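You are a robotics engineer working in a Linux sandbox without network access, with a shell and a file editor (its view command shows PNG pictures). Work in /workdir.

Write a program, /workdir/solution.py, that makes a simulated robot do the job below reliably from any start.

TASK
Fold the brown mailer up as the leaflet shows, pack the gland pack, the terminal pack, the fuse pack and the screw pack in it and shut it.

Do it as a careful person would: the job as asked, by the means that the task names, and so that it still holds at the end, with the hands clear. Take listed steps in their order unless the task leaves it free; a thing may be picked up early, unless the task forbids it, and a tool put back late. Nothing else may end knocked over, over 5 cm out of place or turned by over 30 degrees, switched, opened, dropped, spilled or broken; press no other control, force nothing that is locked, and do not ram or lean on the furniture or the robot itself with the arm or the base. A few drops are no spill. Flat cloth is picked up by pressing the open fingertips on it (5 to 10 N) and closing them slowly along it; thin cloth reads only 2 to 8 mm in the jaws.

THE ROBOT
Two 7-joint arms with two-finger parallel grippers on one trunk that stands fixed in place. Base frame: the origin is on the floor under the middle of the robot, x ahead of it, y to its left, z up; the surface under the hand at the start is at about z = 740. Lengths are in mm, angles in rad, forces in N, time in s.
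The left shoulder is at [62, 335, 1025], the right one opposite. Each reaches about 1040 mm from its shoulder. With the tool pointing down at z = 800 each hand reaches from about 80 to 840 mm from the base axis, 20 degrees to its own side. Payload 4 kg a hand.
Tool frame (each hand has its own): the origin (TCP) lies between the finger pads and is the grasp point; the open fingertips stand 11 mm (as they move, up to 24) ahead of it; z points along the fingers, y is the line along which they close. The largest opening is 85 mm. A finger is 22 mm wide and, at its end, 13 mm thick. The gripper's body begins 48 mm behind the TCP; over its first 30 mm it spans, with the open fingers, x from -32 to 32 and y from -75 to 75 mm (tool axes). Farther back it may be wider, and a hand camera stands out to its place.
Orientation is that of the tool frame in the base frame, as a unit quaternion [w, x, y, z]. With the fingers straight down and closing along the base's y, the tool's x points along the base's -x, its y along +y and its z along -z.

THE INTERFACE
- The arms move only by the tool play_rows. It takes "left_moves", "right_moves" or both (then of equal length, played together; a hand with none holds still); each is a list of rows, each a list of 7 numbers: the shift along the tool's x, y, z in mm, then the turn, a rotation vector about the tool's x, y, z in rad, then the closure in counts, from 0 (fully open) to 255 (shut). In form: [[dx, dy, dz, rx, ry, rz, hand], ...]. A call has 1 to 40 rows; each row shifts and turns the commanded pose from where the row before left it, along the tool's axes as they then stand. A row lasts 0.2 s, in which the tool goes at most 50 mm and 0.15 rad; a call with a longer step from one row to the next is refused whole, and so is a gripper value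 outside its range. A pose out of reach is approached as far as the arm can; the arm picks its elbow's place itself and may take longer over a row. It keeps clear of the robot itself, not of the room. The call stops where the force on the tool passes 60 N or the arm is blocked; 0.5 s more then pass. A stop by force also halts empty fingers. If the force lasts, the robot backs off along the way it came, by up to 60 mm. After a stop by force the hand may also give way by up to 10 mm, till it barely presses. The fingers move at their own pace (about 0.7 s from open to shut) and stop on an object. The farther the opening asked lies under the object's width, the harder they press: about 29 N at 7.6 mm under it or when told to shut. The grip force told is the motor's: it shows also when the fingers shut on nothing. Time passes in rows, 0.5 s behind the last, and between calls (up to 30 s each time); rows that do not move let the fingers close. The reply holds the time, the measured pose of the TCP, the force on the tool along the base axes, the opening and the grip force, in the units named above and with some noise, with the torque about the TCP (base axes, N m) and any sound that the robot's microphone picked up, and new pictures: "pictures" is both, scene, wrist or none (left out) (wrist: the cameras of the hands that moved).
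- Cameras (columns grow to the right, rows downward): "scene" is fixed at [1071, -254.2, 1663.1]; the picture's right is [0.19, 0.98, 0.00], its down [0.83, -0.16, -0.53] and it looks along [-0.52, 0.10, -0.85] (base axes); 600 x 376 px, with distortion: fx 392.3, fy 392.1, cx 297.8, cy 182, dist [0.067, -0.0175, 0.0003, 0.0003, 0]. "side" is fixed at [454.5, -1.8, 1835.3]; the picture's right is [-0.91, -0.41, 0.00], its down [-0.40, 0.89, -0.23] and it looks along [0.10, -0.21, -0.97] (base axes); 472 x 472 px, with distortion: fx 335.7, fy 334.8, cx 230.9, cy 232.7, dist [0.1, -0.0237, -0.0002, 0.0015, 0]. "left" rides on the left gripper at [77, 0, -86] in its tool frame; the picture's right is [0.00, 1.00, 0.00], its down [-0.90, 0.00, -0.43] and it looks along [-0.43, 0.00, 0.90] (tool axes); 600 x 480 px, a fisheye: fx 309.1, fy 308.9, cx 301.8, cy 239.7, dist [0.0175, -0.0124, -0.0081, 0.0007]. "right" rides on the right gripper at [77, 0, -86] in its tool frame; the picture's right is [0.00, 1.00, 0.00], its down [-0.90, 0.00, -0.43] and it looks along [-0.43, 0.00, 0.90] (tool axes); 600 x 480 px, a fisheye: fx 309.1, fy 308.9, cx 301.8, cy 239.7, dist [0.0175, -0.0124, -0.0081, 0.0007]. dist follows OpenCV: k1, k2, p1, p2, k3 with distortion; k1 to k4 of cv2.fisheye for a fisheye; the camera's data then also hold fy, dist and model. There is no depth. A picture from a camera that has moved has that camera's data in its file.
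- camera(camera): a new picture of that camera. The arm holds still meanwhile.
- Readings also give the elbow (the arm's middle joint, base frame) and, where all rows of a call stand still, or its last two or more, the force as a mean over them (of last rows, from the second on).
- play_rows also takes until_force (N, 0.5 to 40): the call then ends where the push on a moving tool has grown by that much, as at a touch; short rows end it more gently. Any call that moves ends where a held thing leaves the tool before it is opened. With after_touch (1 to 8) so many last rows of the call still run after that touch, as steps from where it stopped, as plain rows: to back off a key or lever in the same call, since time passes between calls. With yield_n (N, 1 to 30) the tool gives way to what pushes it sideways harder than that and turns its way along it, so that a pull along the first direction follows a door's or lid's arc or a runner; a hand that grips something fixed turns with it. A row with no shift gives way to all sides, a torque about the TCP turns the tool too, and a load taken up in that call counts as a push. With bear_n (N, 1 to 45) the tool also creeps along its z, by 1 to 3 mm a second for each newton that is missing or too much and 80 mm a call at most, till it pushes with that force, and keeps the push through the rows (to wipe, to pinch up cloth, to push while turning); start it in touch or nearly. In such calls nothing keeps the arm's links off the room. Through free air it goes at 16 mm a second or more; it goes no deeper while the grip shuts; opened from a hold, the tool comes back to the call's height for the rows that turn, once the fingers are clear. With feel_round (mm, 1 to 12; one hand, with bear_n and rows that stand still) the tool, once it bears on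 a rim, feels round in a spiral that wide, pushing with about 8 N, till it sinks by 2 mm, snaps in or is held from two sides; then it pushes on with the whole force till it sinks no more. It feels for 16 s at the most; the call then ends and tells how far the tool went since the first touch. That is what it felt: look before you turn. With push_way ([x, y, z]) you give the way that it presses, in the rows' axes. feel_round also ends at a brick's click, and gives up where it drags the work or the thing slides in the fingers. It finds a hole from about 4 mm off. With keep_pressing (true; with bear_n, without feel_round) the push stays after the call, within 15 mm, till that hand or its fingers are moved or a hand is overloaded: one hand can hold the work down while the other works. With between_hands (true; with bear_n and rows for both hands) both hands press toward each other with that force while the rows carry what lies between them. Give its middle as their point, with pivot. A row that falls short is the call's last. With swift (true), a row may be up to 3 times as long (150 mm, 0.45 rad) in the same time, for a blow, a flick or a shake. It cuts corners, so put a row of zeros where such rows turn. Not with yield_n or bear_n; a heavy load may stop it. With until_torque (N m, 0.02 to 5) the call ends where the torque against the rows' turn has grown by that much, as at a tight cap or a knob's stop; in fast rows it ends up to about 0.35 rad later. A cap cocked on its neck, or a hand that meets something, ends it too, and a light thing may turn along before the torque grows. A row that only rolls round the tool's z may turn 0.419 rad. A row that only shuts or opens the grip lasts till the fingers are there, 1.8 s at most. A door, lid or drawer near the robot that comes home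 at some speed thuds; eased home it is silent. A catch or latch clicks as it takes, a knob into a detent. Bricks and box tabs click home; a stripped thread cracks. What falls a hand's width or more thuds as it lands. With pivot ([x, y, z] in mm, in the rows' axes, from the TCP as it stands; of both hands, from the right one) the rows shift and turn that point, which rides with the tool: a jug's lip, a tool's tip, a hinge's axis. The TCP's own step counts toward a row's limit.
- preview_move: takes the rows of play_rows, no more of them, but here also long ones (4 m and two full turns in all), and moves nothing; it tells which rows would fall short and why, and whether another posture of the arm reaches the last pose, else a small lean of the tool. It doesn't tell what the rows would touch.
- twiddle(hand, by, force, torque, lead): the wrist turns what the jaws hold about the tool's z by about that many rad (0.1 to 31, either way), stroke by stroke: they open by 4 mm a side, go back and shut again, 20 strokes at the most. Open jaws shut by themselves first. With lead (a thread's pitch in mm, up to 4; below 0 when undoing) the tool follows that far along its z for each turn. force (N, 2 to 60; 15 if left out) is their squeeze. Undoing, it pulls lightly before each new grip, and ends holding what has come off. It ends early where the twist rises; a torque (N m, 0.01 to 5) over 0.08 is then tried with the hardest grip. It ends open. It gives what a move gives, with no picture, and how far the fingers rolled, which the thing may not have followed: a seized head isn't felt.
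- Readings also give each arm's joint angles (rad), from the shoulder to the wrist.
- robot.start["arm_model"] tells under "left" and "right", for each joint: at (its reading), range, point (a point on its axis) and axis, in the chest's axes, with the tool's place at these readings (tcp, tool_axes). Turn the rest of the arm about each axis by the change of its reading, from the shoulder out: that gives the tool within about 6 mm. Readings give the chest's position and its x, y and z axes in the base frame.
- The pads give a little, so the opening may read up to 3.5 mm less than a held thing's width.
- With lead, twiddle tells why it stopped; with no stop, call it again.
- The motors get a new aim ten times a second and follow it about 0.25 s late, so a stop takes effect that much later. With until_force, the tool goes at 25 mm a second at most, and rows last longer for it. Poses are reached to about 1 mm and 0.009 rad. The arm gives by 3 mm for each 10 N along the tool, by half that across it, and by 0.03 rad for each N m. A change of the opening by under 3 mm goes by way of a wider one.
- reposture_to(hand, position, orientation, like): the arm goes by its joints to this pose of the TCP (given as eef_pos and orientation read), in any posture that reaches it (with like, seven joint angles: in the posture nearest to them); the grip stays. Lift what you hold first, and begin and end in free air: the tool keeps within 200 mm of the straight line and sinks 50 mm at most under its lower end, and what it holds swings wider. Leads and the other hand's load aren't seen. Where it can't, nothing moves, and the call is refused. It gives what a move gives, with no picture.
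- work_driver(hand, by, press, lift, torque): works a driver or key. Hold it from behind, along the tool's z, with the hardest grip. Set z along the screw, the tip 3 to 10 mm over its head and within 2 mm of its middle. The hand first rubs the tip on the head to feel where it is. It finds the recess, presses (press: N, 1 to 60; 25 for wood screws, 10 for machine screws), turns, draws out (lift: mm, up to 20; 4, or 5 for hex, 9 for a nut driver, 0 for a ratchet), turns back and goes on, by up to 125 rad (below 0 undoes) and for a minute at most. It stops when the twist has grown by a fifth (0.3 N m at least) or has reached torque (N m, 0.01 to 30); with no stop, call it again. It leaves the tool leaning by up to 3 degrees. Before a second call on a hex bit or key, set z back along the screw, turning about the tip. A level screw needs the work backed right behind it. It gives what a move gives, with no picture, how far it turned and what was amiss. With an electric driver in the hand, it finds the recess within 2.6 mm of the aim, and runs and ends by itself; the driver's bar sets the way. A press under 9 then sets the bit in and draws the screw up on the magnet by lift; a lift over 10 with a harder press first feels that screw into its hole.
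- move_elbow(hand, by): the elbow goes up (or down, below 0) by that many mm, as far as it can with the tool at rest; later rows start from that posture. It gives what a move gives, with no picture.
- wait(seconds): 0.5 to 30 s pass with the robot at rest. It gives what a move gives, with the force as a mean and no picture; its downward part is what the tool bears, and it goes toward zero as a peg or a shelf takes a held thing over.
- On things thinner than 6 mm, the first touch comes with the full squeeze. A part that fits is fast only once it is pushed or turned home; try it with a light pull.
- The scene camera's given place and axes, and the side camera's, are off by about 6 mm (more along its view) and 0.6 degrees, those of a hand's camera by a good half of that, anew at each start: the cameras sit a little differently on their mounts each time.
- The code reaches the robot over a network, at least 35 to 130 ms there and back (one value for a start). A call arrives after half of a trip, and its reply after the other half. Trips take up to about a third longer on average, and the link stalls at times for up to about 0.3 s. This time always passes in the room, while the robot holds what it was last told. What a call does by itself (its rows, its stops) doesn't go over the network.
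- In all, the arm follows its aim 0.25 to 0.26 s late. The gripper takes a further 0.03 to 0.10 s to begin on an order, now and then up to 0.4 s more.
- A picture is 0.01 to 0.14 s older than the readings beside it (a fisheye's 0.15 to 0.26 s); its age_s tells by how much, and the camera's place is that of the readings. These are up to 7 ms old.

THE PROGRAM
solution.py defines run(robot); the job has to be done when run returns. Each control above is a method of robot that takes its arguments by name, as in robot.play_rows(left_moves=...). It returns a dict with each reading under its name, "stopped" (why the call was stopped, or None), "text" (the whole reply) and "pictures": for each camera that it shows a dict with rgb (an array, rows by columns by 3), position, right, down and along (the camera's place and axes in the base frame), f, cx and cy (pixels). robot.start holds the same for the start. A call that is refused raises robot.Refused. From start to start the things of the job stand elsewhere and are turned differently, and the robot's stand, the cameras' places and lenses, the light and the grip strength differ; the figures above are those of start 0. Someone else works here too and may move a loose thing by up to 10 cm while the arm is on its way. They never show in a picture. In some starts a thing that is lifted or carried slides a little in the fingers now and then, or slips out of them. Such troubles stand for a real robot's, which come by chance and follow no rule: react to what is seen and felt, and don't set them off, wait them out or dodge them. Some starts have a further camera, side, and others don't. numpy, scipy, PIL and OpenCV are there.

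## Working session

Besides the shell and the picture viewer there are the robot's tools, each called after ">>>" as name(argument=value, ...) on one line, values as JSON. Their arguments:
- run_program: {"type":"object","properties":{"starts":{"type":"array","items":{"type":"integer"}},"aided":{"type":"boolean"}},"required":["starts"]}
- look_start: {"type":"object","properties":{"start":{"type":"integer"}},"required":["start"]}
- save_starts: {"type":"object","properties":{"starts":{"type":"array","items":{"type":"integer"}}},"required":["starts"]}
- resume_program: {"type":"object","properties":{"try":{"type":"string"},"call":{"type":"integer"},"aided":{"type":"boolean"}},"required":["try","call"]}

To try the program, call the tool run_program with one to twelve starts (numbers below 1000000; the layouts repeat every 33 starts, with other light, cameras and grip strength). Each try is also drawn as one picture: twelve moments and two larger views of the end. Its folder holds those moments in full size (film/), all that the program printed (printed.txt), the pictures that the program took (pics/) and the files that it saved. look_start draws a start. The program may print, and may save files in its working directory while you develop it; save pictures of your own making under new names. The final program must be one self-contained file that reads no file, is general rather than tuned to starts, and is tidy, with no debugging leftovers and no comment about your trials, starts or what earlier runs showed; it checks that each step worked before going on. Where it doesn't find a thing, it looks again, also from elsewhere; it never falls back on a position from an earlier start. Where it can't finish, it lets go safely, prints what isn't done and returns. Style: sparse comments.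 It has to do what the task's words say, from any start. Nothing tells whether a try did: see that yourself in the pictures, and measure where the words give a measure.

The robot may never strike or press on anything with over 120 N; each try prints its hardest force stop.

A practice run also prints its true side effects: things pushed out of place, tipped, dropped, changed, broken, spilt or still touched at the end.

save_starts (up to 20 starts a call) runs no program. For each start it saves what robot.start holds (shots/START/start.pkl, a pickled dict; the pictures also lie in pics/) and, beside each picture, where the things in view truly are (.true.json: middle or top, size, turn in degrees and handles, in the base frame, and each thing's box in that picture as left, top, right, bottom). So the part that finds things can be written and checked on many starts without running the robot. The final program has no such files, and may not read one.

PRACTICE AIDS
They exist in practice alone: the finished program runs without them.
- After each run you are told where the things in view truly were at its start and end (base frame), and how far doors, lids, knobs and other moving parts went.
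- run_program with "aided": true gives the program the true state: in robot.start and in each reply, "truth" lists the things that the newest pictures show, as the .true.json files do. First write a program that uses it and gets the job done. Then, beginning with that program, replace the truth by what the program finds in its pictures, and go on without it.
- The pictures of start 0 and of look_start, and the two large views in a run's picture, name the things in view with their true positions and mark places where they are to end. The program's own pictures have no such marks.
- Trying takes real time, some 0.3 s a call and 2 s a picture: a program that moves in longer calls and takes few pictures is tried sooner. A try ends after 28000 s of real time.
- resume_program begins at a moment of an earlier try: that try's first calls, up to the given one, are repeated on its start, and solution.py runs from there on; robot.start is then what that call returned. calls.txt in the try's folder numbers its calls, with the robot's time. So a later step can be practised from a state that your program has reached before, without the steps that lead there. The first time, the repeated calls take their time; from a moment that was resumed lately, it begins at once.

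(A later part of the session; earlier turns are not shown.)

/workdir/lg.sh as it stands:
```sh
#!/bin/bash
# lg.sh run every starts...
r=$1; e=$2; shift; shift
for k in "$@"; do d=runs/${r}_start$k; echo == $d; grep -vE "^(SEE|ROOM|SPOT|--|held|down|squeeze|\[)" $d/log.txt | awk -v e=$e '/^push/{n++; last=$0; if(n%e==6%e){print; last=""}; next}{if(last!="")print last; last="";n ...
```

```bash
cd /workdir; ./lg.sh 094 12 2 17 6 23 30
```

```text
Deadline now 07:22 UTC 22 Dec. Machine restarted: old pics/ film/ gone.
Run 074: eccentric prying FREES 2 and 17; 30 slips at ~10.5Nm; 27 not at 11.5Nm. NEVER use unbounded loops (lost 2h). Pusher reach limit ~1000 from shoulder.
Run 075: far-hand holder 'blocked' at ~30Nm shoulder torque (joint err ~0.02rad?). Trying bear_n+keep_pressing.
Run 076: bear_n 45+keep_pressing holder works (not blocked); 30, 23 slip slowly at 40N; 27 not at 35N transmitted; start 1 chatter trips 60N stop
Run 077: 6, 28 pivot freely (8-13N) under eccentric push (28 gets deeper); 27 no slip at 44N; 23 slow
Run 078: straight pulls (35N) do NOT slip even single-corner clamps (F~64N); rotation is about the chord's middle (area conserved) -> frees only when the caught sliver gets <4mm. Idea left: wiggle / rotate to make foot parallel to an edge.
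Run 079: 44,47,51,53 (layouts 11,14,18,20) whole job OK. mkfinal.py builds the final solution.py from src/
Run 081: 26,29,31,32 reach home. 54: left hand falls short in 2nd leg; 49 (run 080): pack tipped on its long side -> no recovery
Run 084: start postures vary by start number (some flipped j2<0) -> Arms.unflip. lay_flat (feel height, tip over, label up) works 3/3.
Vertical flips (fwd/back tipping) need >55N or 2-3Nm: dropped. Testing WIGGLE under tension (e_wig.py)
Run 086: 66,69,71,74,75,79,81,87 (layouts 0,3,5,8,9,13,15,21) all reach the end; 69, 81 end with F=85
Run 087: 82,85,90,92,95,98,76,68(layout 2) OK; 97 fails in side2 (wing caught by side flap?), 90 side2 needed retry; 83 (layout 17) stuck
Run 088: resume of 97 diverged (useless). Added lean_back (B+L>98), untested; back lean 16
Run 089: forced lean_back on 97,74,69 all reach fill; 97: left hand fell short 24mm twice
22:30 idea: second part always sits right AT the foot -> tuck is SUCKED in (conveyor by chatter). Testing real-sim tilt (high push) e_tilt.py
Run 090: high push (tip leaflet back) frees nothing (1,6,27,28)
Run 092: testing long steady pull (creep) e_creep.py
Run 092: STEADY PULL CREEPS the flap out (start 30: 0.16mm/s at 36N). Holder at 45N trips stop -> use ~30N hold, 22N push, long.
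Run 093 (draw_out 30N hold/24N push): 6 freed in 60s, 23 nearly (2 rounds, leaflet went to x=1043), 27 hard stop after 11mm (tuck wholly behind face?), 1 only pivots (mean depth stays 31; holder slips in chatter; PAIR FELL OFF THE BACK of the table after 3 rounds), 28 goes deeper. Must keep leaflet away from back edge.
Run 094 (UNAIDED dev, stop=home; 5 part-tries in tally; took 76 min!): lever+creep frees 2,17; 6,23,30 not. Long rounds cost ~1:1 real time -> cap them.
== runs/094_start2
DEPTH 17 (809.6 80.2 0.0) (554.5 -39.5 314.7) t19
FLAP tuck middle 34 swing -0.08
PURCHASE across 131 cost 17 -1 (428.2 136.6) (809.6 211.1)
push t42 at 94.2 hold 5.5 F2,2 H-1,31 None
push t43 at 118.3 hold 5.7 F3,2 H-0,31 None
DEPTH 21 (833.5 86.2 -12.0) (579.3 -36.3 315.2) t64
FLAP ('wing', 1) middle -63 swing -0.10
PURCHASE across -155 cost 1 -1 (499.9 -2.5) (801.2 -65.7)
push t88 at 20.2 hold 10.3 F21,8 H6,32 None
push t132 at 107.2 hold 15.4 F-0,0 H12,34 None
DEPTH -26 (899.5 65.2 1.2) (602.2 -52.6 315.5) t152
== runs/094_start17
DEPTH 41 (793.5 22.5 9.0) (528.0 8.4 307.5) t20
FLAP tuck middle 115 swing -0.04
PURCHASE across 196 cost 2 1 (407.1 162.7) (762.8 216.1)
push t45 at 43.8 hold 8.4 F21,10 H6,32 None
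push t103 at 116.0 hold 12.7 F19,12 H13,32 None
DEPTH 13 (825.0 37.5 -10.2) (567.2 13.9 307.8) t124
carried t143  | None | (-189.6 35.6 0.0) (-3.6 4.4 5.5) | (-151.9 -117.5 -0.1) (-6.1 1.1 5.8)
DEPTH 7 (802.9 31.5 -15.0) (542.7 -6.4 309.9) t157
FLAP ('wing', 1) middle -2 swing 0.01
PURCHASE across -98 cost 0 1 (465.6 21.9) (777.4 -63.6)
push t181 at 34.4 hold 11.6 F21,7 H8,32 None
push t205 at 104.1 hold 15.3 F0,0 H12,35 None
DEPTH -111 (952.5 -18.8 -9.5) (580.7 -35.8 312.8) t225
== runs/094_start6
DEPTH 27 (857.0 54.0 7.8) (583.9 87.7 241.7) t20
FLAP tuck middle -47 swing -0.03
PURCHASE across -146 cost 8 1 (512.2 -117.0) (876.8 -90.3)
push t44 at 42.3 hold 10.4 F18,6 H5,31 None
push t61 at 127.1 hold 13.8 F2,2 H10,33 None
DEPTH 58 (917.0 112.5 23.5) (680.7 22.1 295.4) t82
carried t102  | None | (-275.0 19.8 -0.1) (-0.8 4.1 6.2) | (-66.1 -134.3 0.0) (-6.6 -1.0 5.0)
DEPTH 56 (827.1 172.5 25.0) (587.6 87.7 295.0) t115
FLAP tuck middle 24 swing 0.02
PURCHASE across 115 cost 5 -1 (477.1 121.1) (778.3 277.2)
push t139 at 17.7 hold 12.5 F21,2 H8,31 None
push t217 at 26.2 hold 17.2 F26,3 H17,31 None
push t301 at 30.4 hold 18.8 F27,4 H17,32 None
push t385 at 33.7 hold 18.8 F26,5 H18,32 None
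push t469 at 36.6 hold 18.9 F26,6 H18,32 None
push t554 at 39.3 hold 18.7 F27,6 H18,32 None
push t624 at 41.2 hold 18.8 F26,6 H17,32 None
DEPTH 55 (854.5 174.0 21.2) (611.8 97.0 291.4) t651
carried t670  | None | (-174.8 49.2 -0.2) (-3.5 4.2 4.2) | (-167.0 -103.1 -0.2) (-4.4 2.3 6.2)
DEPTH 55 (828.6 165.0 21.5) (587.8 85.0 291.5) t684
FLAP tuck middle 14 swing 0.02
PURCHASE across -77 cost 3 -1 (535.6 -17.2) (856.9 93.1)
push t710 at 16.0 hold 12.9 F21,2 H8,31 None
push t788 at 24.4 hold 17.7 F26,3 H16,31 None
push t872 at 28.1 hold 18.6 F27,4 H17,32 None
push t956 at 31.0 hold 19.0 F27,5 H18,32 None
push t1040 at 34.0 hold 18.9 F26,5 H17,32 None
push t1125 at 36.4 hold 19.0 F27,6 H18,32 None
push t1195 at 38.6 hold 18.9 F27,6 H18,32 None
DEPTH 55 (861.0 165.0 21.2) (614.9 98.2 291.5) t1222
carried t1243  | None | (-177.5 47.0 0.0) (-5.6 4.9 4.1) | (-168.5 -107.9 0.0) (-6.0 0.5 4.1)
DEPTH 56 (831.0 156.0 21.0) (586.4 88.6 290.7) t1257
FLAP tuck middle 24 swing 0.01
PURCHASE across -67 cost 3 -1 (532.7 -12.8) (855.1 93.3)
push t1285 at 17.2 hold 13.8 F20,2 H8,31 None
push t1364 at 25.7 hold 19.0 F26,3 H16,33 None
push t1448 at 29.0 hold 19.8 F27,4 H18,32 None
push t1532 at 31.9 hold 19.9 F26,5 H18,32 None
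push t1616 at 34.4 hold 19.9 F26,5 H18,32 None
push t1700 at 37.2 hold 19.8 F26,6 H18,32 None
push t1770 at 39.3 hold 19.8 F27,7 H18,32 None
DEPTH 56 (861.0 163.5 20.0) (614.7 100.7 290.6) t1796
carried t1814  | None | (-173.7 47.8 -0.1) (-6.3 6.4 6.3) | (-172.3 -106.5 -0.2) (-5.6 0.6 5.3)
DEPTH 56 (832.9 150.0 19.7) (586.2 88.8 289.6) t1828
FLAP tuck middle 25 swing 0.01
PURCHASE across -66 cost 3 -1 (530.7 -11.7) (855.1 88.1)
push t1853 at 16.5 hold 13.9 F21,2 H8,31 None
push t1931 at 24.8 hold 18.7 F26,3 H16,32 None
push t2015 at 28.8 hold 19.9 F26,4 H18,31 None
push t2099 at 32.2 hold 19.9 F27,5 H17,31 None
push t2183 at 34.9 hold 19.8 F27,5 H17,32 None
push t2267 at 37.9 hold 19.8 F26,6 H18,31 None
push t2337 at 40.0 hold 19.6 F27,6 H17,31 None
DEPTH 54 (867.1 153.8 19.7) (616.2 100.7 289.6) t2364
carried t2385  | None | (-174.8 46.2 -0.1) (-6.5 6.2 5.7) | (-170.8 -108.0 0.1) (-6.2 1.8 5.6)
DEPTH 55 (835.4 142.5 18.8) (586.1 88.7 288.6) t2398
FLAP tuck middle 29 swing 0.02
PURCHASE across -62 cost 3 -1 (528.8 -10.7) (855.5 83.6)
push t2424 at 15.4 hold 11.6 F21,2 H8,31 None
push t2502 at 24.8 hold 17.8 F26,4 H17,32 None
push t2587 at 28.1 hold 18.3 F26,4 H17,32 None
push t2671 at 31.0 hold 18.3 F27,5 H18,32 None
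push t2755 at 33.7 hold 18.3 F27,5 H18,32 None
push t2839 at 36.5 hold 18.3 F27,6 H18,32 None
push t2909 at 38.4 hold 18.2 F27,7 H17,32 None
DEPTH 54 (865.1 150.0 17.7) (614.7 98.8 287.8) t2936
carried t2955  | None | (-174.5 46.3 -0.1) (-6.3 4.8 3.5) | (-172.6 -106.3 0.0) (-6.7 1.2 4.8)
DEPTH 56 (838.6 127.5 17.3) (585.8 87.8 286.9) t2969
FLAP tuck middle 36 swing 0.01
PURCHASE across -55 cost 3 -1 (525.6 -9.9) (854.9 75.3)
push t2995 at 13.2 hold 12.2 F21,2 H8,31 None
push t3074 at 22.5 hold 17.7 F26,3 H16,32 None
push t3158 at 25.8 hold 18.6 F26,4 H18,31 None
push t3242 at 29.3 hold 18.6 F26,5 H18,31 None
push t3326 at 31.7 hold 18.6 F27,5 H17,32 None
push t3410 at 34.1 hold 18.5 F27,6 H17,31 None
push t3480 at 36.1 hold 18.5 F27,7 H17,31 None
DEPTH 53 (869.4 138.8 16.2) (615.2 97.5 286.1) t3507
carried t3528  | None | (-173.1 46.3 0.2) (-5.5 5.8 4.0) | (-168.4 -106.2 -0.2) (-6.0 0.3 5.4)
DEPTH 56 (841.9 123.8 16.5) (588.8 85.7 285.9) t3542
FLAP tuck middle 33 swing 0.01
PURCHASE across -57 cost 3 -1 (526.9 -10.9) (858.1 69.0)
push t3568 at 13.5 hold 10.7 F21,2 H7,31 None
push t3647 at 22.8 hold 16.9 F26,3 H16,32 None
push t3731 at 26.5 hold 17.8 F27,4 H18,32 None
push t3815 at 29.3 hold 17.9 F27,5 H18,32 None
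push t3899 at 32.0 hold 17.8 F27,5 H17,32 None
push t3983 at 34.2 hold 17.7 F26,6 H17,32 None
push t4053 at 36.2 hold 17.7 F27,6 H17,32 None
DEPTH 53 (871.5 136.5 14.8) (618.1 96.0 285.0) t4079
TROUBLE in free the sheet is stuck fast under the leaflet
at t4079  | None | (-182.6 -11.2 215.9) (0.1 0.1 -0.0) | (-184.6 -110.2 216.0) (0.3 0.2 -0.1)
== runs/094_start23
DEPTH 50 (761.4 -112.5 -13.8) (517.8 -53.7 287.9) t18
FLAP tuck middle 101 swing -0.18
PURCHASE across 196 cost -3 1 (484.5 160.4) (808.2 77.8)
push t40 at 47.1 hold 10.4 F21,9 H6,31 None
push t118 at 107.0 hold 18.2 F27,17 H17,32 None
push t132 at 116.5 hold 18.0 F26,17 H17,32 None
DEPTH 116 (956.9 -298.5 16.2) (704.5 -115.5 281.3) t152
DEPTH 147 (1034.0 -251.2 31.2) (760.7 -110.4 274.1) t177
carried t196  | None | (-234.0 -167.0 2.7) (-0.4 2.8 8.3) | (-109.8 -300.5 0.0) (-3.2 3.9 7.7)
DEPTH 119 (826.4 -291.0 1.8) (626.8 -103.3 276.5) t210
DEPTH 31 (1042.1 -135.0 -31.2) (716.8 -173.7 276.3) t237
carried t259  | None | (-331.2 -80.6 2.9) (0.5 2.8 7.8) | (-2.3 -241.1 -0.1) (-6.9 3.4 13.0)
DEPTH 60 (754.6 -165.0 -7.2) (513.9 -30.5 274.3) t273
FLAP tuck middle 126 swing -0.15
PURCHASE across 187 cost 2 1 (421.2 81.2) (778.0 20.6)
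push t297 at 90.1 hold 8.8 F15,5 H3,31 None
push t308 at 129.4 hold 14.4 F18,7 H12,33 None
DEPTH 122 (700.6 -155.2 -1.5) (515.2 -13.8 270.7) t327
FLAP tuck middle 125 swing -0.84
PURCHASE across 184 cost 1 1 (410.6 35.0) (705.4 28.8)
push t353 at 118.4 hold 5.8 F-0,-0 H2,33 None
push t354 at 142.1 hold 5.9 F-0,-0 H2,33 None
DEPTH 31 (733.6 -99.8 -11.2) (471.6 39.0 267.4) t375
FLAP tuck middle 105 swing 0.28
PURCHASE across 196 cost -2 1 (444.2 165.6) (771.7 92.5)
push t399 at 97.5 hold 5.5 F13,5 H3,31 None
push t403 at 137.2 hold 11.5 F17,9 H11,32 None
DEPTH 134 (707.1 -95.2 27.0) (442.6 64.1 263.4) t422
FLAP tuck middle 129 swing -1.00
PURCHASE across 74 cost 0 -1 (433.9 -150.5) (673.6 -29.5)
push t447 at 112.2 hold 3.4 F3,2 H-3,33 None
push t448 at 136.0 hold 3.8 F2,2 H-3,33 None
DEPTH 25 (695.4 -125.2 -7.8) (433.6 86.2 257.0) t470
TROUBLE in free the sheet is stuck fast under the leaflet
at t470  | None | (-176.3 -3.4 216.2) (-0.1 0.1 -0.1) | (-194.3 82.0 216.1) (-0.0 -0.2 0.1)
== runs/094_start30
DEPTH 48 (855.0 -33.8 -5.2) (579.7 -106.2 252.5) t21
FLAP tuck middle -124 swing 0.04
PURCHASE across -187 cost 7 1 (516.0 -171.9) (838.1 -219.6)
push t44 at 32.1 hold 13.7 F21,5 H8,31 None
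push t123 at 51.8 hold 20.0 F26,6 H16,32 None
push t188 at 119.7 hold 17.0 F16,8 H11,33 None
DEPTH 42 (899.0 -22.5 4.7) (633.0 -94.0 254.0) t210
carried t229  | None | (-117.9 -124.0 -0.1) (-3.1 0.7 4.4) | (-211.7 47.1 2.7) (1.1 1.6 8.4)
DEPTH 35 (866.0 -18.8 4.5) (592.5 -97.5 254.1) t243
FLAP tuck middle -109 swing 0.14
PURCHASE across -196 cost 13 1 (473.0 -210.0) (881.4 -214.1)
push t266 at 40.4 hold 13.6 F20,8 H8,33 None
push t303 at 108.3 hold 17.0 F1,1 H13,31 None
DEPTH 20 (983.5 -16.5 -10.2) (689.1 -0.5 238.0) t326
DEPTH 17 (1001.0 12.8 -21.7) (702.3 64.6 228.7) t352
AGAIN stopped in row 5 (right hand): the force on the tool passed its limit at 60 N (the readings ar
DEPTH 21 (985.4 -30.0 -28.2) (715.0 83.2 220.7) t389
DEPTH 31 (994.6 -28.5 -31.2) (780.3 138.1 207.3) t417
DEPTH 82 (944.1 -30.0 -8.0) (810.3 158.9 203.1) t450
DEPTH 129 (923.1 -45.0 4.3) (834.1 174.3 199.9) t482
DEPTH 130 (935.9 -37.5 2.0) (856.1 183.4 198.0) t514
TROUBLE in free the sheet is stuck fast under the leaflet
at t514  | None | (255.2 -174.1 215.6) (-0.1 -0.0 -0.1) | (-372.3 188.3 215.3) (0.3 0.4 0.1)
```

```bash
cd /workdir && cat src/b_see.py
```

```text
def mailer_panels():
    """name: (parent, a point of the hinge, the way from the hinge into the panel, outline), as cut from the flat sheet."""
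    def mirrored(half):
        return half + [(-u, v) for u, v in half[::-1]]

    panels = {"base": (None, (0, 0), (0, 1), mirrored([(103.2, -64), (103.2, 64)])),
              "front": ("base", (0, -64), (0, -1), mirrored([(3, -116.5), (9, -120.5), (11, -127), (100, -127), (100, -64)])),
              "back": ("base", (0, 64), (0, 1), mirrored([(100, 64), (100, 126.8)])),
              "lid": ("back", (0, 126.8), (0, 1), mirrored([(94, 126.8), (94, 251.5)])),
              "tuck": ("lid", (0, 251.5), (0, 1), mirrored([(88, 251.5), (88, 288), (85.5, 298), (78.5, 305.5), (69, 308.5)]))}
    ear = [(100, 66.5), (159, 66.5), (159.4, 109), (133, 123), (100, 125)]
    for s in SIDES:
        for name, parent, hinge, outline in (
                ("front ear", "front", 100, [(u, -v) for u, v in ear]),
                ("back ear", "back", 100, ear),
                ("wing", "lid", 92, [(92, 130), (108, 134.5), (118.5, 141.5), (128.5, 153), (139.3, 169.3), (146.5, 185), (146.5, 226.8), (92, 245)]),
                ("outer", "base", 103.2, [(103.2, -65), (166.3, -65), (166.3, 65), (103.2, 65)]),
                ("top", ("outer", s), 166.3, [(166.3, -62), (173.2, -62), (173.2, 62), (166.3, 62)]),
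                ("inner", ("top", s), 173.2, [(173.2, -61), (233.7, -58.5), (233.7, -45), (237, -43), (237, -25), (233.7, -23),
                                              (233.7, 23), (237, 25), (237, 43), (233.7, 45), (233.7, 58.5), (173.2, 61)])):
            panels[name, s] = parent, (s * hinge, 0), (s, 0), [(s * u, v) for u, v in outline]
    return panels


def along(outline, spacing):
    """Points along an outline, and its direction at each."""
    points, ways = [], []
    for a, b in zip(np.array(outline, float), np.roll(outline, -1, 0)):
        count = int(np.ceil(np.linalg.norm(b - a) / spacing))
        points += [a + (b - a) * (i + 0.5) / count for i in range(count)]
        ways += [(b - a) / np.linalg.norm(b - a)] * count
    return np.c_[points, np.full(len(points), 1.5)], np.c_[ways, np.zeros(len(ways))]


def within(outline, spacing=9, margin=4.5):
    """Points over a panel, clear of its rim."""
    shape = np.float32(outline)
    us, vs = (np.arange(low + 5, high, spacing) for low, high in zip(shape.min(0), shape.max(0)))
    return np.array([(u, v, 1.5) for u in us for v in vs if cv2.pointPolygonTest(shape, (float(u), float(v)), True) > margin]).reshape(-1, 3)


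PANELS = mailer_panels()
PACKS = {"terminal pack": (68, 40, 20), "gland pack": (70, 44, 22), "fuse pack": (56, 36, 18), "screw pack": (50, 34, 18)}
CORNERS = np.array([(x, y, z) for x in (-0.5, 0.5) for y in (-0.5, 0.5) for z in (0, 1)])
HINGES = list(PANELS)[1:]
RIMS = {name: along(panel[3], 6) for name, panel in PANELS.items()}
FACES = {name: within(panel[3]) for name, panel in PANELS.items()}


def frames(place, folds):
    """For each panel, the turn and shift from the flat sheet to the base frame; place is (x, y, yaw)."""
    found = {"base": (rz(place[2]), np.array([place[0], place[1], TABLE]))}
    for name in HINGES:
        parent, point, (du, dv), _ = PANELS[name]
        (R, p), turn, point = found[parent], rot([dv, -du, 0], folds.get(name, 0)), np.array([*point, 1.5])
        found[name] = R @ turn, p + R @ (point - turn @ point)
    return found


def spread(place, folds, points, names=PANELS):
    return np.vstack([points[name] @ R.T + p for name, (R, p) in frames(place, folds).items() if name in names])


class View:
    """A picture, with its colours told relative to the table's."""

    def __init__(self, camera, shot, eyes):
        self.camera, self.shot, self.eyes = camera, shot, eyes
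        self.axes = np.array([shot["right"], shot["down"], shot["along"]])
        rgb = cv2.GaussianBlur(shot["rgb"].astype(np.float32), (0, 0), 0.7) + 4
        if camera not in eyes.table:
            seen = self.sample(rgb, plane(np.arange(420, 760, 8), np.arange(-550, 550, 8), 0)).reshape(-1, 3)
            seen = seen[seen.mean(1) > 55]
            warm = seen[:, 0] / seen[:, 2]
            eyes.table[camera] = np.median(seen[(warm > np.percentile(warm, 8)) & (warm < np.percentile(warm, 40))], 0)
        red, green, blue = cv2.split(np.log(rgb / eyes.table[camera]))
        self.tan = np.exp(red) - np.exp(blue)
        self.warm, self.green, self.light = red - blue, green - (red + blue) / 2, (red + green + blue) / 3
        self.card = (self.warm > 0.38) & (self.warm < 0.85) & (abs(self.green - 0.02) < 0.1) & (self.light > -1.3) & (self.light < 0.35)
        self.bare = (abs(self.warm) < 0.09) & (abs(self.green) < 0.05) & (self.light > -0.55) & (self.light < 0.35)
        self.paper = (self.light > 0) & (abs(self.warm - 0.2) < 0.17) & (abs(self.green) < 0.06)
        self.behind = (self.warm < 0.3) & (self.light > -0.7)

    def coloured(self, pack):
        warm, green, light = self.warm, self.green, self.light
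        return {"terminal pack": (green > 0.07) & (warm < 0.3) & (light > -1.6),
                "gland pack": (warm + 2 * green < -0.17) & (warm < 0) & (light > -1.6),
                "fuse pack": ((warm > 0.85) | (warm / 2 - green > 0.34) | (warm > 0.25) & (light > 0.33)) & (warm > 0.25) & (light > -1),
                "screw pack": (abs(warm - 0.14) < 0.11) & (abs(green) < 0.05) & (light > 0.2)}[pack]

    def project(self, points, mount=None):
        mount = self.eyes.mounts[self.camera] if mount is None else mount
        shot, k = self.shot, self.shot["dist"]
        x, y, z = np.moveaxis(((points - shot["position"]) @ self.axes.T - mount[:3]) @ rot(mount[3:], 1), -1, 0)
        if shot["model"] == "fisheye":
            r = np.hypot(x, y) + 1e-9
            angle = np.minimum(np.arctan2(r, z), 1.3)
            scale = angle * np.polyval([*k[::-1], 1], angle ** 2) / r
            a, b = x * scale, y * scale
        else:
            x, y = x / np.maximum(z, 1), y / np.maximum(z, 1)
            r2 = np.minimum(x * x + y * y, 2)
            scale = np.polyval([k[4], k[1], k[0], 1], r2)
            a, b = x * scale + 2 * k[2] * x * y + k[3] * (r2 + 2 * x * x), y * scale + k[2] * (r2 + 2 * y * y) + 2 * k[3] * x * y
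        return np.stack([shot["f"] * a + shot["cx"], shot["fy"] * b + shot["cy"]], -1)

    def sample(self, image, points):
        return pixels(image, self.project(points))

    def cover(self, panels):
        """How much more card than bare table the panels' outlines take in."""
        drawn = np.zeros(self.card.shape, np.uint8)
        for at in np.split(self.project(np.vstack(panels)), np.cumsum([len(panel) for panel in panels])[:-1]):
            cv2.fillPoly(drawn, [np.int32(at * 16)], 1, shift=4)
        return np.count_nonzero(drawn & self.card) - np.count_nonzero(drawn & self.bare)

    def edges(self, place, folds, reach):
        """Where the card ends in the picture, for the points of the model's silhouette.
        Gives each point's panel and place on the sheet, the picture's normal there and the edge's offset along it."""
        drawn, found = np.zeros(self.card.shape, np.uint8), []
        seen = {name: self.project(RIMS[name][0] @ R.T + p) for name, (R, p) in frames(place, folds).items()}
        for at in seen.values():
            cv2.fillPoly(drawn, [np.int32(at * 16)], 1, shift=4)
        steps = np.arange(-reach - 3, reach + 4)
        for name, (R, p) in frames(place, folds).items():
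            (points, ways), at = RIMS[name], seen[name]
            way = self.project((points + ways) @ R.T + p) - at
            size = np.linalg.norm(way, axis=1, keepdims=True)
            normal = way[:, ::-1] * (1, -1) / (size + 1e-9)
            one, other = (pixels(drawn, (at + k * normal)[:, None])[:, 0] for k in (2.5, -2.5))
            normal *= np.sign(other - one)[:, None]
            thick = np.sign(((self.project((points + (0, 0, 1)) @ R.T + p) - at) * normal).sum(1))
            points = points + np.outer(thick, (0, 0, 1.5))
            at = self.project(points @ R.T + p)
            line = at[:, None] + steps[:, None] * normal[:, None]
            tan, card, behind, model = (pixels(image, line) for image in (self.tan, self.card, self.behind, drawn))
            drop = (tan[:, 2:-4] - tan[:, 4:-2]) * (card[:, :-6] > 0.5) * (behind[:, 6:] > 0.5) / (1 + (steps[3:-3] / reach) ** 2)
            best, rows = drop.argmax(1), np.arange(len(at))
            across = np.stack([tan[rows, best + k] for k in range(7)], 1)
            level = np.clip((across[:, 1:-1] - across[:, -1:]) / np.maximum(across[:, :1] - across[:, -1:], 1e-3), 0, 1)
            offset = steps[best + 3] + level.sum(1) - 2.5
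            good = (abs(other - one) > 0.9) & (drop[rows, best] > 0.04) & (size[:, 0] > 0.15) & (model[:, reach + 6:].max(1) < 0.5)
            found.append((name, points[good], normal[good], ((at * normal).sum(1) + offset)[good]))
        return found


def pixels(image, at):
    at = np.float32(np.clip(at, -9, 9999))
    return cv2.remap(np.float32(image), at[..., 0], at[..., 1], cv2.INTER_LINEAR)


def descend(cost, x, sizes):
    least = cost(x)
    for step in np.vstack([np.diag(size) for size in sizes]):
        for other in (x + step, x - step):
            if (new := cost(other)) < least:
                x, least = other, new
                break
    return x


def plane(xs, ys, height):
    return np.stack([*np.meshgrid(xs, ys, indexing="ij"), np.full((len(xs), len(ys)), TABLE + height)], -1)


CELL = 5
XS, YS = np.arange(100, 1100, CELL), np.arange(-900, 900, CELL)
SPOTS = plane(XS, YS, 0)[..., :2].reshape(-1, 2)


class Room:
    """The table's near edge and ends, and where the leaflet's stand begins."""

    def __init__(self, views, blank):
        clear = np.uint8(sum(view.sample(view.bare, plane(XS, YS, 0)) for view in views) > 0.7)
        first = np.argmax(clear[:, abs(YS) < 500].mean(1) > 0.25)
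        self.edge, self.ends = XS[first], YS[clear[first:first + 60].mean(0) > 0.4][[0, -1]]
        for name in PANELS:
            rim = (spread(blank, {}, {name: RIMS[name][0]}, [name])[:, :2] - (XS[0], YS[0])) / CELL
            cv2.fillPoly(clear, [np.int32(rim[:, ::-1])], 1)
        taken = cv2.morphologyEx(1 - clear, cv2.MORPH_OPEN, np.ones((3, 3)))
        taken[:first + 50], taken[:, abs(YS) > 480] = 0, 0
        taken = np.pad(taken, 1)
        taken = (taken & cv2.dilate(cv2.erode(taken, np.ones((19, 19))), np.ones((37, 37))))[1:-1, 1:-1]
        taken[np.argmax(taken.any(1)) + 22:] = 0
        if taken.any():
            cv2.fillConvexPoly(taken, cv2.convexHull(cv2.findNonZero(taken)), 1)
        self.front = np.where(taken.any(0), XS[taken.argmax(0)], XS[-1])
        self.stand = self.front.min()

    def overlap(self, points):
        """How far each point lies beyond the stand's foot."""
        return points[:, 0] - np.interp(points[:, 1], YS, self.front)

    def open(self, margin):
        """Which of the spots lie on the table, that far from its edges and from the stand."""
        x, y = SPOTS.T
        return (x > self.edge + margin) & (y > self.ends[0] + margin) & (y < self.ends[1] - margin) & np.all(
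            [self.overlap(SPOTS + (0, aside)) < -margin for aside in (-margin, 0, margin)], 0)


class Eyes:
    """Finds things in the pictures, and learns how each camera really sits on its mount."""

    def __init__(self, robot):
        self.robot, self.table = robot, {}
        self.mounts = {camera: np.zeros(6) for camera in ("scene", "side", *HANDS)}
        self.first = [View(camera, shot, self) for camera, shot in robot.start["pictures"].items()]
        self.fixed = [view.camera for view in self.first if view.camera not in HANDS]

    def look(self, *cameras):
        return [View(camera, self.robot.camera(camera=camera)["pictures"][camera], self) for camera in cameras]

    def find_blank(self, views):
        """The place of the flat sheet, roughly, from a search over the whole table."""
        cell, half = 6, 55
        xs, ys = np.arange(-100, 1250, cell), np.arange(-900, 900, cell)
        votes = np.clip(sum(view.sample(np.float32(view.card) - view.bare, plane(xs, ys, 3)) for view in views), -2, 2)
        best = -np.inf, None
        for yaw in range(0, 360, 4):
            shape = np.zeros((2 * half + 1,) * 2, np.float32)
            for *_, outline in PANELS.values():
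                cv2.fillPoly(shape, [np.int32((outline @ rz(yaw)[:2, :2].T / cell + half)[:, ::-1] * 16)], 1, shift=4)
            fit = cv2.matchTemplate(votes, 2 * shape - cv2.dilate(shape, np.ones((7, 7))), cv2.TM_CCORR)
            i, j = np.unravel_index(fit.argmax(), fit.shape)
            best = max(best, (fit[i, j], (xs[i + half], ys[j + half], yaw)), key=lambda pair: pair[0])
        return np.array(best[1], float)

    def find_leaflet(self, views, near):
        """The middle of the leaflet's foot, and the way that it is turned."""
        across, up = (part.ravel() for part in np.meshgrid(np.arange(-266.0, 267, 4), np.arange(-42.0, 130, 4)))
        points = np.c_[np.where(up > 0, up * cs(55)[0], up), across, np.maximum(up, 0) * cs(55)[1]].reshape(-1, 134, 3)
        face = ((up > 0) & (abs(across) < 210)).reshape(-1, 134)
        masks = [(view, np.float32(view.paper & ~view.bare), np.float32(view.bare)) for view in views if view.camera in HANDS]

        def cost(place):
            at = points @ rz(place[2]).T + (*place[:2], TABLE)
            return sum((view.sample(paper, at) * (1 - 2 * face) + view.sample(bare, at) * face).sum() for view, paper, bare in masks)

        sizes = np.outer((40, 40, 20, 20, 10, 10, 5, 5, 2.5, 2.5, 1), (0.6, 1.5, 0.2))
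        return min((descend(cost, np.array(place, float), sizes) for place in near), key=cost)

    def spot_pack(self, views, pack, allowed):
        """Where the views agree on a small patch of the pack's colour, and in about how many it shows."""
        radius = CELL * np.hypot(*np.mgrid[-12:13, -12:13])
        middle, ring = (np.float32(part) / part.sum() for part in (radius < 22, (radius > 48) & (radius < 60)))
        points, score = plane(XS, YS, PACKS[pack][2] - 3), 0
        for view in views:
            colour, bare, card = (view.sample(image, points) for image in (view.coloured(pack), view.bare, view.card))
            around = np.maximum(cv2.filter2D(bare + card - 2 * colour, -1, ring), 0)
            score = score + cv2.filter2D(colour, -1, middle) * around ** 2 - 0.5 * cv2.filter2D(bare * (1 - colour), -1, middle)
        score = score.ravel() * allowed
        return SPOTS[score.argmax()], score.max()

    def fit_pack(self, view, pack, near, size):
        """Fits the pack's outline to one close view. Gives its place and the share of its area that disagrees."""
        middle = np.int32(view.project(np.array([*near, TABLE + 10])))
        window = np.s_[max(middle[1] - 110, 0):middle[1] + 110, max(middle[0] - 110, 0):middle[0] + 110]
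        seen = np.float32(view.coloured(pack) | ~(view.bare | view.card))[window]

        def outline(place):
            corners = view.project(CORNERS * size @ rz(place[2]).T + (*place[:2], TABLE)) - (window[1].start, window[0].start)
            hull = cv2.convexHull(np.int32(corners * 16))
            return cv2.fillConvexPoly(np.zeros(seen.shape, np.uint8), hull, 255, cv2.LINE_AA, 4) / 255

        def misfit(place):
            drawn = outline(place)
            rim = cv2.dilate(drawn, np.ones((9, 9))) - drawn
            return ((drawn * (1 - seen)).sum() + (rim * seen).sum()) / (drawn.sum() + 1)

        sizes = np.outer((6, 6, 3, 3, 1.5, 1.5, 0.7, 0.7, 0.3), (1, 1, 2))
        place = min((descend(misfit, np.r_[near, yaw], sizes) for yaw in range(0, 180, 30)), key=misfit)
        return place, misfit(place)

    def match(self, views, place, folds, hinges):
        """Finds the mailer's place and some of its folds roughly, by the area that it takes up."""
        expected = np.r_[place, [folds.get(name, 0) for name in hinges]]

        def cost(x):
            panels = [RIMS[name][0][::2] @ R.T + p for name, (R, p) in frames(x[:3], {**folds, **dict(zip(hinges, x[3:]))}).items()]
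            return 4 * abs(x - expected).sum() - sum(view.cover(panels) for view in views)

        x = min((np.r_[place, expected[3:] * share] for share in (1, 0.55, 0)), key=cost)
        x = descend(cost, x, np.outer((90, 45, 45, 20, 20, 10, 10, 5, 5, 2.5), [0.5, 0.5, 0.2] + [1] * len(hinges)))
        return x[:3], {**folds, **dict(zip(hinges, x[3:]))}

    def fit(self, views, place, folds, doubt, calibrate=False, reaches=(16, 10, 6, 4, 3)):
        """Fits the mailer to its edges in the views. doubt: for some hinges, how far off their folds may be.
        Gives the place, the folds and the number of edge points that agree."""
        cameras = sorted({view.camera for view in views}) if calibrate else []
        start = np.r_[place, [folds.get(name, 0) for name in doubt], np.zeros(6 * len(cameras))]
        loose = np.r_[30, 30, 10, list(doubt.values()), [k * (1 if camera in HANDS else 2) for camera in cameras for k in (3, 3, 3, 0.3, 0.3, 0.3)]]

        def unpack(x):
            return x[:3], {**folds, **dict(zip(doubt, x[3:]))}, {**self.mounts, **dict(zip(cameras, x[3 + len(doubt):].reshape(-1, 6)))}

        def misses(x):
            place, folds, mounts = unpack(x)
            at = frames(place, folds)
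            return np.concatenate([(view.project(np.vstack([points @ at[name][0].T + at[name][1] for name, points, *_ in edges]), mounts[view.camera])
                                    * np.vstack([edge[2] for edge in edges])).sum(1) - np.concatenate([edge[3] for edge in edges])
                                   for view, edges in zip(views, found)])

        x = start
        for reach in reaches:
            found = [view.edges(*unpack(x)[:2], reach if view.camera in HANDS else max(3, reach // 2)) for view in views]
            miss = misses(x)
            slope = np.array([(misses(x + step) - miss) / 0.01 for step in 0.01 * np.eye(len(x))]).T
            step = np.zeros(len(x))
            for _ in range(6):
                weight = 0.25 / (1 + ((miss + slope @ step) / (reach / 4)) ** 2) ** 2
                normal = slope.T @ (weight[:, None] * slope) + np.diag(loose ** -2.0)
                step = -np.linalg.solve(normal, slope.T @ (weight * miss) + (x - start) / loose ** 2)
            x = x + step
            self.mounts = unpack(x)[2]
        self.debug = found, misses(x), np.sqrt(np.diag(np.linalg.inv(normal)))
        return *unpack(x)[:2], np.count_nonzero(abs(misses(x)) < 1.5)
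```

```bash
cd /workdir && ./lg.sh 093 8 6 23 28 1 27 | cut -c1-90 | head -120; ls runs | grep -E "^09[23]"; ./lg.sh 092 8 30 | head -30
```

```text
== runs/093_start6
DEPTH 25 (857.6 54.0 7.5) (583.9 87.7 241.7) t20
PURCHASE across -46 cost -0 -1 (542.5 -33.4) (863.6 8.6)
push t62 at 46.3 hold 13.0 F12,3 H12,30 588,89 y-116
push t96 at 72.8 hold 12.5 F5,2 H10,31 598,95 y-118
DEPTH -11 (905.1 56.2 18.5) (597.9 95.0 242.3) t116
== runs/093_start23
DEPTH 48 (761.4 -114.0 -13.8) (517.6 -53.7 287.9) t18
PURCHASE across 81 cost 1 1 (439.2 52.6) (780.8 -34.9)
push t58 at 57.1 hold 11.1 F14,12 H7,30 538,-56 y-74
push t193 at 113.5 hold 15.7 F18,10 H13,29 579,-77 y-75
DEPTH 57 (879.1 -167.2 -11.2) (641.3 -106.0 288.9) t212
PURCHASE across 88 cost 3 1 (561.0 -1.1) (896.2 -80.8)
push t255 at 83.3 hold 13.3 F16,9 H11,30 693,-125 y-70
push t322 at 118.9 hold 13.0 F5,4 H9,31 703,-133 y-74
DEPTH 4 (1043.6 -78.8 -31.2) (705.0 -134.4 286.0) t344
PURCHASE across -54 cost 28 1 (635.5 68.3) (1015.4 -125.4)
push t383 at 41.7 hold 6.8 F4,3 H0,29 709,-164 y-73
DEPTH 247 (826.1 -264.0 23.2) (709.6 -163.6 285.4) t406
TROUBLE in free the sheet is stuck fast under the leaflet
at t406  | 711,-165,742 y-75 t0 | (-303.0 -71.9 214.9) (0.0 0.4 0.1) | (-63.2 -172.5 217.2
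== runs/093_start28
DEPTH 8 (806.6 13.5 9.8) (581.8 -214.4 247.7) t20
PURCHASE across -193 cost 7 1 (480.2 -235.5) (839.5 -176.8)
push t60 at 21.4 hold 14.9 F22,5 H11,29 600,-214 y-111
push t196 at 24.9 hold 16.5 F24,5 H13,29 609,-212 y-111
push t331 at 29.3 hold 16.5 F24,6 H13,29 614,-211 y-111
push t382 at 30.7 hold 16.5 F24,7 H14,29 615,-210 y-111
DEPTH 25 (819.5 9.8 13.0) (622.6 -214.8 249.6) t399
PURCHASE across -183 cost 7 1 (498.6 -249.7) (860.8 -169.0)
push t442 at 25.3 hold 14.0 F23,5 H11,29 637,-212 y-109
push t578 at 31.2 hold 16.5 F24,7 H13,28 641,-211 y-109
push t713 at 35.3 hold 16.6 F25,8 H13,28 643,-210 y-109
push t764 at 36.5 hold 16.7 F24,8 H13,28 644,-210 y-109
DEPTH 26 (838.9 9.0 15.7) (651.2 -213.8 251.0) t784
PURCHASE across -185 cost 18 -1 (594.6 -252.3) (888.9 -168.8)
push t825 at 29.9 hold 13.2 F22,4 H12,29 667,-211 y-111
push t842 at 44.6 hold 12.9 F5,4 H12,31 680,-203 y-109
DEPTH 36 (863.0 30.0 16.3) (690.2 -203.6 252.8) t861
TROUBLE in free the sheet is stuck fast under the leaflet
at t861  | 687,-201,741 y-107 t0 | (-261.1 -217.5 215.6) (0.3 0.3 0.1) | (-102.3 -104.7 21
== runs/093_start1
DEPTH 37 (779.0 -15.0 9.5) (594.0 -136.6 14.8) t21
PURCHASE across -74 cost -2 -1 (465.2 -139.7) (791.2 -87.9)
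push t61 at 77.8 hold 6.4 F7,5 H3,30 643,-138 y15
DEPTH 50 (859.4 -35.2 -5.8) (660.7 -131.2 12.2) t81
PURCHASE across -60 cost 1 1 (524.1 -60.0) (853.4 -94.6)
push t122 at 33.0 hold 13.2 F19,4 H14,28 677,-132 y12
push t258 at 103.5 hold 8.4 F5,5 H7,30 707,-136 y15
DEPTH 31 (916.4 -51.0 15.5) (726.6 -140.8 17.2) t278
PURCHASE across -31 cost 15 -1 (603.4 -166.4) (924.8 -81.3)
push t319 at 59.4 hold 10.0 F2,2 H5,30 770,-125 y19
DEPTH -99 (1059.5 -191.2 10.5) (878.0 564.0 44.0) t341
== runs/093_start27
DEPTH 66 (787.6 -90.0 2.0) (542.9 -57.5 270.4) t19
PURCHASE across 36 cost -1 -1 (456.9 -62.1) (786.4 -54.3)
push t60 at 48.3 hold 13.2 F23,6 H10,29 562,-57 y-91
push t197 at 53.6 hold 16.5 F24,6 H14,29 566,-58 y-91
push t334 at 56.1 hold 17.3 F24,7 H15,29 568,-58 y-91
push t385 at 56.7 hold 17.3 F25,7 H15,29 568,-58 y-91
DEPTH 56 (821.0 -96.0 -1.0) (567.8 -57.8 267.9) t406
PURCHASE across 30 cost -1 -1 (481.8 -58.7) (821.5 -65.6)
push t450 at 34.2 hold 12.6 F23,5 H10,30 587,-58 y-93
push t586 at 39.9 hold 15.5 F24,5 H14,30 591,-58 y-93
push t723 at 42.3 hold 16.1 F25,6 H15,29 593,-59 y-93
push t774 at 43.2 hold 16.2 F26,7 H16,29 594,-59 y-94
DEPTH 54 (845.0 -103.5 -3.3) (592.4 -58.2 266.1) t796
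PURCHASE across 29 cost 2 -1 (506.4 -56.3) (846.6 -74.9)
push t838 at 33.7 hold 13.1 F22,5 H11,30 612,-59 y-95
push t974 at 38.6 hold 16.2 F24,6 H14,30 616,-60 y-95
push t1111 at 41.1 hold 16.5 F25,7 H15,29 618,-60 y-95
push t1162 at 41.7 hold 16.5 F25,7 H15,29 618,-60 y-95
DEPTH 55 (869.0 -116.2 -5.5) (618.8 -60.1 263.9) t1183
TROUBLE in free the sheet is stuck fast under the leaflet
at t1183  | 619,-60,742 y-95 t0 | (-187.4 -79.4 216.2) (-0.4 -0.2 0.0) | (-190.5 -38.0 216
092_start23
092_start27
092_start28
092_start30
092_start6
093_start1
093_start23
093_start27
093_start28
093_start6
== runs/092_start30
DEPTH 52 (855.0 -33.8 -5.2) (584.0 -102.0 252.0)
DEPTH 48 (855.0 -33.8 -5.2) (579.4 -106.2 252.5)
CREEP 1 (560.1 -116.1) (843.9 -149.9) mid -122
ramp 12 t40 push 7.7 hold -0.2 (0.1 0.0 -0.1) (-12.9 11.1 43.9) ([581.0, -105.0, 741.0], -107.0)
ramp 12 t42 push 16.0 hold 4.1 (-7.6 -0.6 2.8) (-7.5 7.4 42.2) ([586.0, -107.0, 741.0], -106.0)
ramp 20 t44 push 22.5 hold 8.6 (-15.9 0.4 5.0) (-1.2 3.9 42.0) ([590.0, -109.0, 741.0], -105.0)
ramp 27 t45 push 28.6 hold 13.6 (-23.7 1.1 7.0) (5.2 1.5 42.4) ([596.0, -110.0, 741.0], -105.0)
ramp 32 t47 push 33.3 hold 17.3 (-29.7 1.4 8.0) (10.8 -0.6 42.3) ([599.0, -110.0, 741.0], -104.0)
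ramp 36 t49 push 36.3 hold 19.9 (-34.5 1.4 9.9) (14.3 -1.9 42.4) ([602.0, -110.0, 741.0], -104.0)
ramp 38 t51 push 39.1 hold 21.4 (-37.2 1.6 10.6) (17.0 -2.6 42.9) ([604.0, -110.0, 741.0], -104.0)
ramp 38 t52 push 39.9 hold 21.8 (-38.3 1.6 11.4) (18.1 -3.0 42.9) ([605.0, -110.0, 741.0], -104.0)
bear t55 push 40.6 hold 22.3 (-39.0 1.6 11.9) (18.4 -2.6 43.2) ([605.0, -110.0, 741.0], -104.0)
wait t86 push 45.7 hold 23.3 (-33.6 3.6 9.3) (19.3 -3.0 43.1) ([606.0, -110.0, 741.0], -104.0)
bear t88 push 46.2 hold 23.4 (-38.0 2.6 11.6) (20.2 -3.4 42.7) ([607.0, -110.0, 741.0], -104.0)
wait t119 push 51.2 hold 24.1 (-34.6 3.8 9.7) (20.8 -3.5 42.4) ([608.0, -110.0, 741.0], -104.0)
bear t122 push 51.8 hold 24.3 (-37.9 2.7 11.4) (20.6 -2.5 43.5) ([608.0, -110.0, 741.0], -104.0)
wait t152 push 56.9 hold 25.2 (-34.9 4.0 9.6) (21.3 -3.1 43.5) ([609.0, -110.0, 741.0], -103.0)
bear t155 push 57.5 hold 25.3 (-37.7 3.0 11.5) (22.1 -3.7 42.9) ([609.0, -110.0, 741.0], -103.0)
wait t185 push 62.4 hold 25.9 (-35.9 3.8 10.4) (22.8 -3.7 42.8) ([610.0, -110.0, 741.0], -103.0)
bear t188 push 63.4 hold 25.9 (-38.1 3.2 12.1) (23.3 -3.9 42.6) ([610.0, -110.0, 741.0], -103.0)
wait t218 push 68.0 hold 26.2 (-35.2 4.4 10.2) (23.6 -3.8 42.6) ([611.0, -109.0, 741.0], -103.0)
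bear t221 push 68.9 hold 26.3 (-38.1 3.4 12.2) (23.8 -3.8 42.2) ([611.0, -109.0, 741.0], -103.0)
wait t252 push 73.6 hold 26.3 (-35.7 4.4 10.6) (23.9 -3.5 42.9) ([612.0, -109.0, 741.0], -103.0)
bear t254 push 74.5 hold 26.4 (-37.8 3.6 12.1) (24.2 -3.1 43.4) ([612.0, -109.0, 741.0], -103.0)
wait t285 push 76.7 hold 25.7 (-36.3 4.6 11.5) (23.5 -2.8 43.9) ([611.0, -109.0, 741.0], -103.0)
bear t287 push 77.0 hold 25.6 (-38.1 4.1 12.8) (22.5 -2.0 44.5) ([611.0, -109.0, 741.0], -103.0)
wait t318 push 79.0 hold 24.2 (-37.6 4.9 13.1) (21.2 -1.2 45.0) ([610.0, -108.0, 741.0], -103.0)
DEPTH 11 (936.0 -32.2 -12.0) (614.0 -108.0 256.0)
DEPTH 7 (936.0 -32.2 -12.0) (610.3 -106.5 255.8)
```

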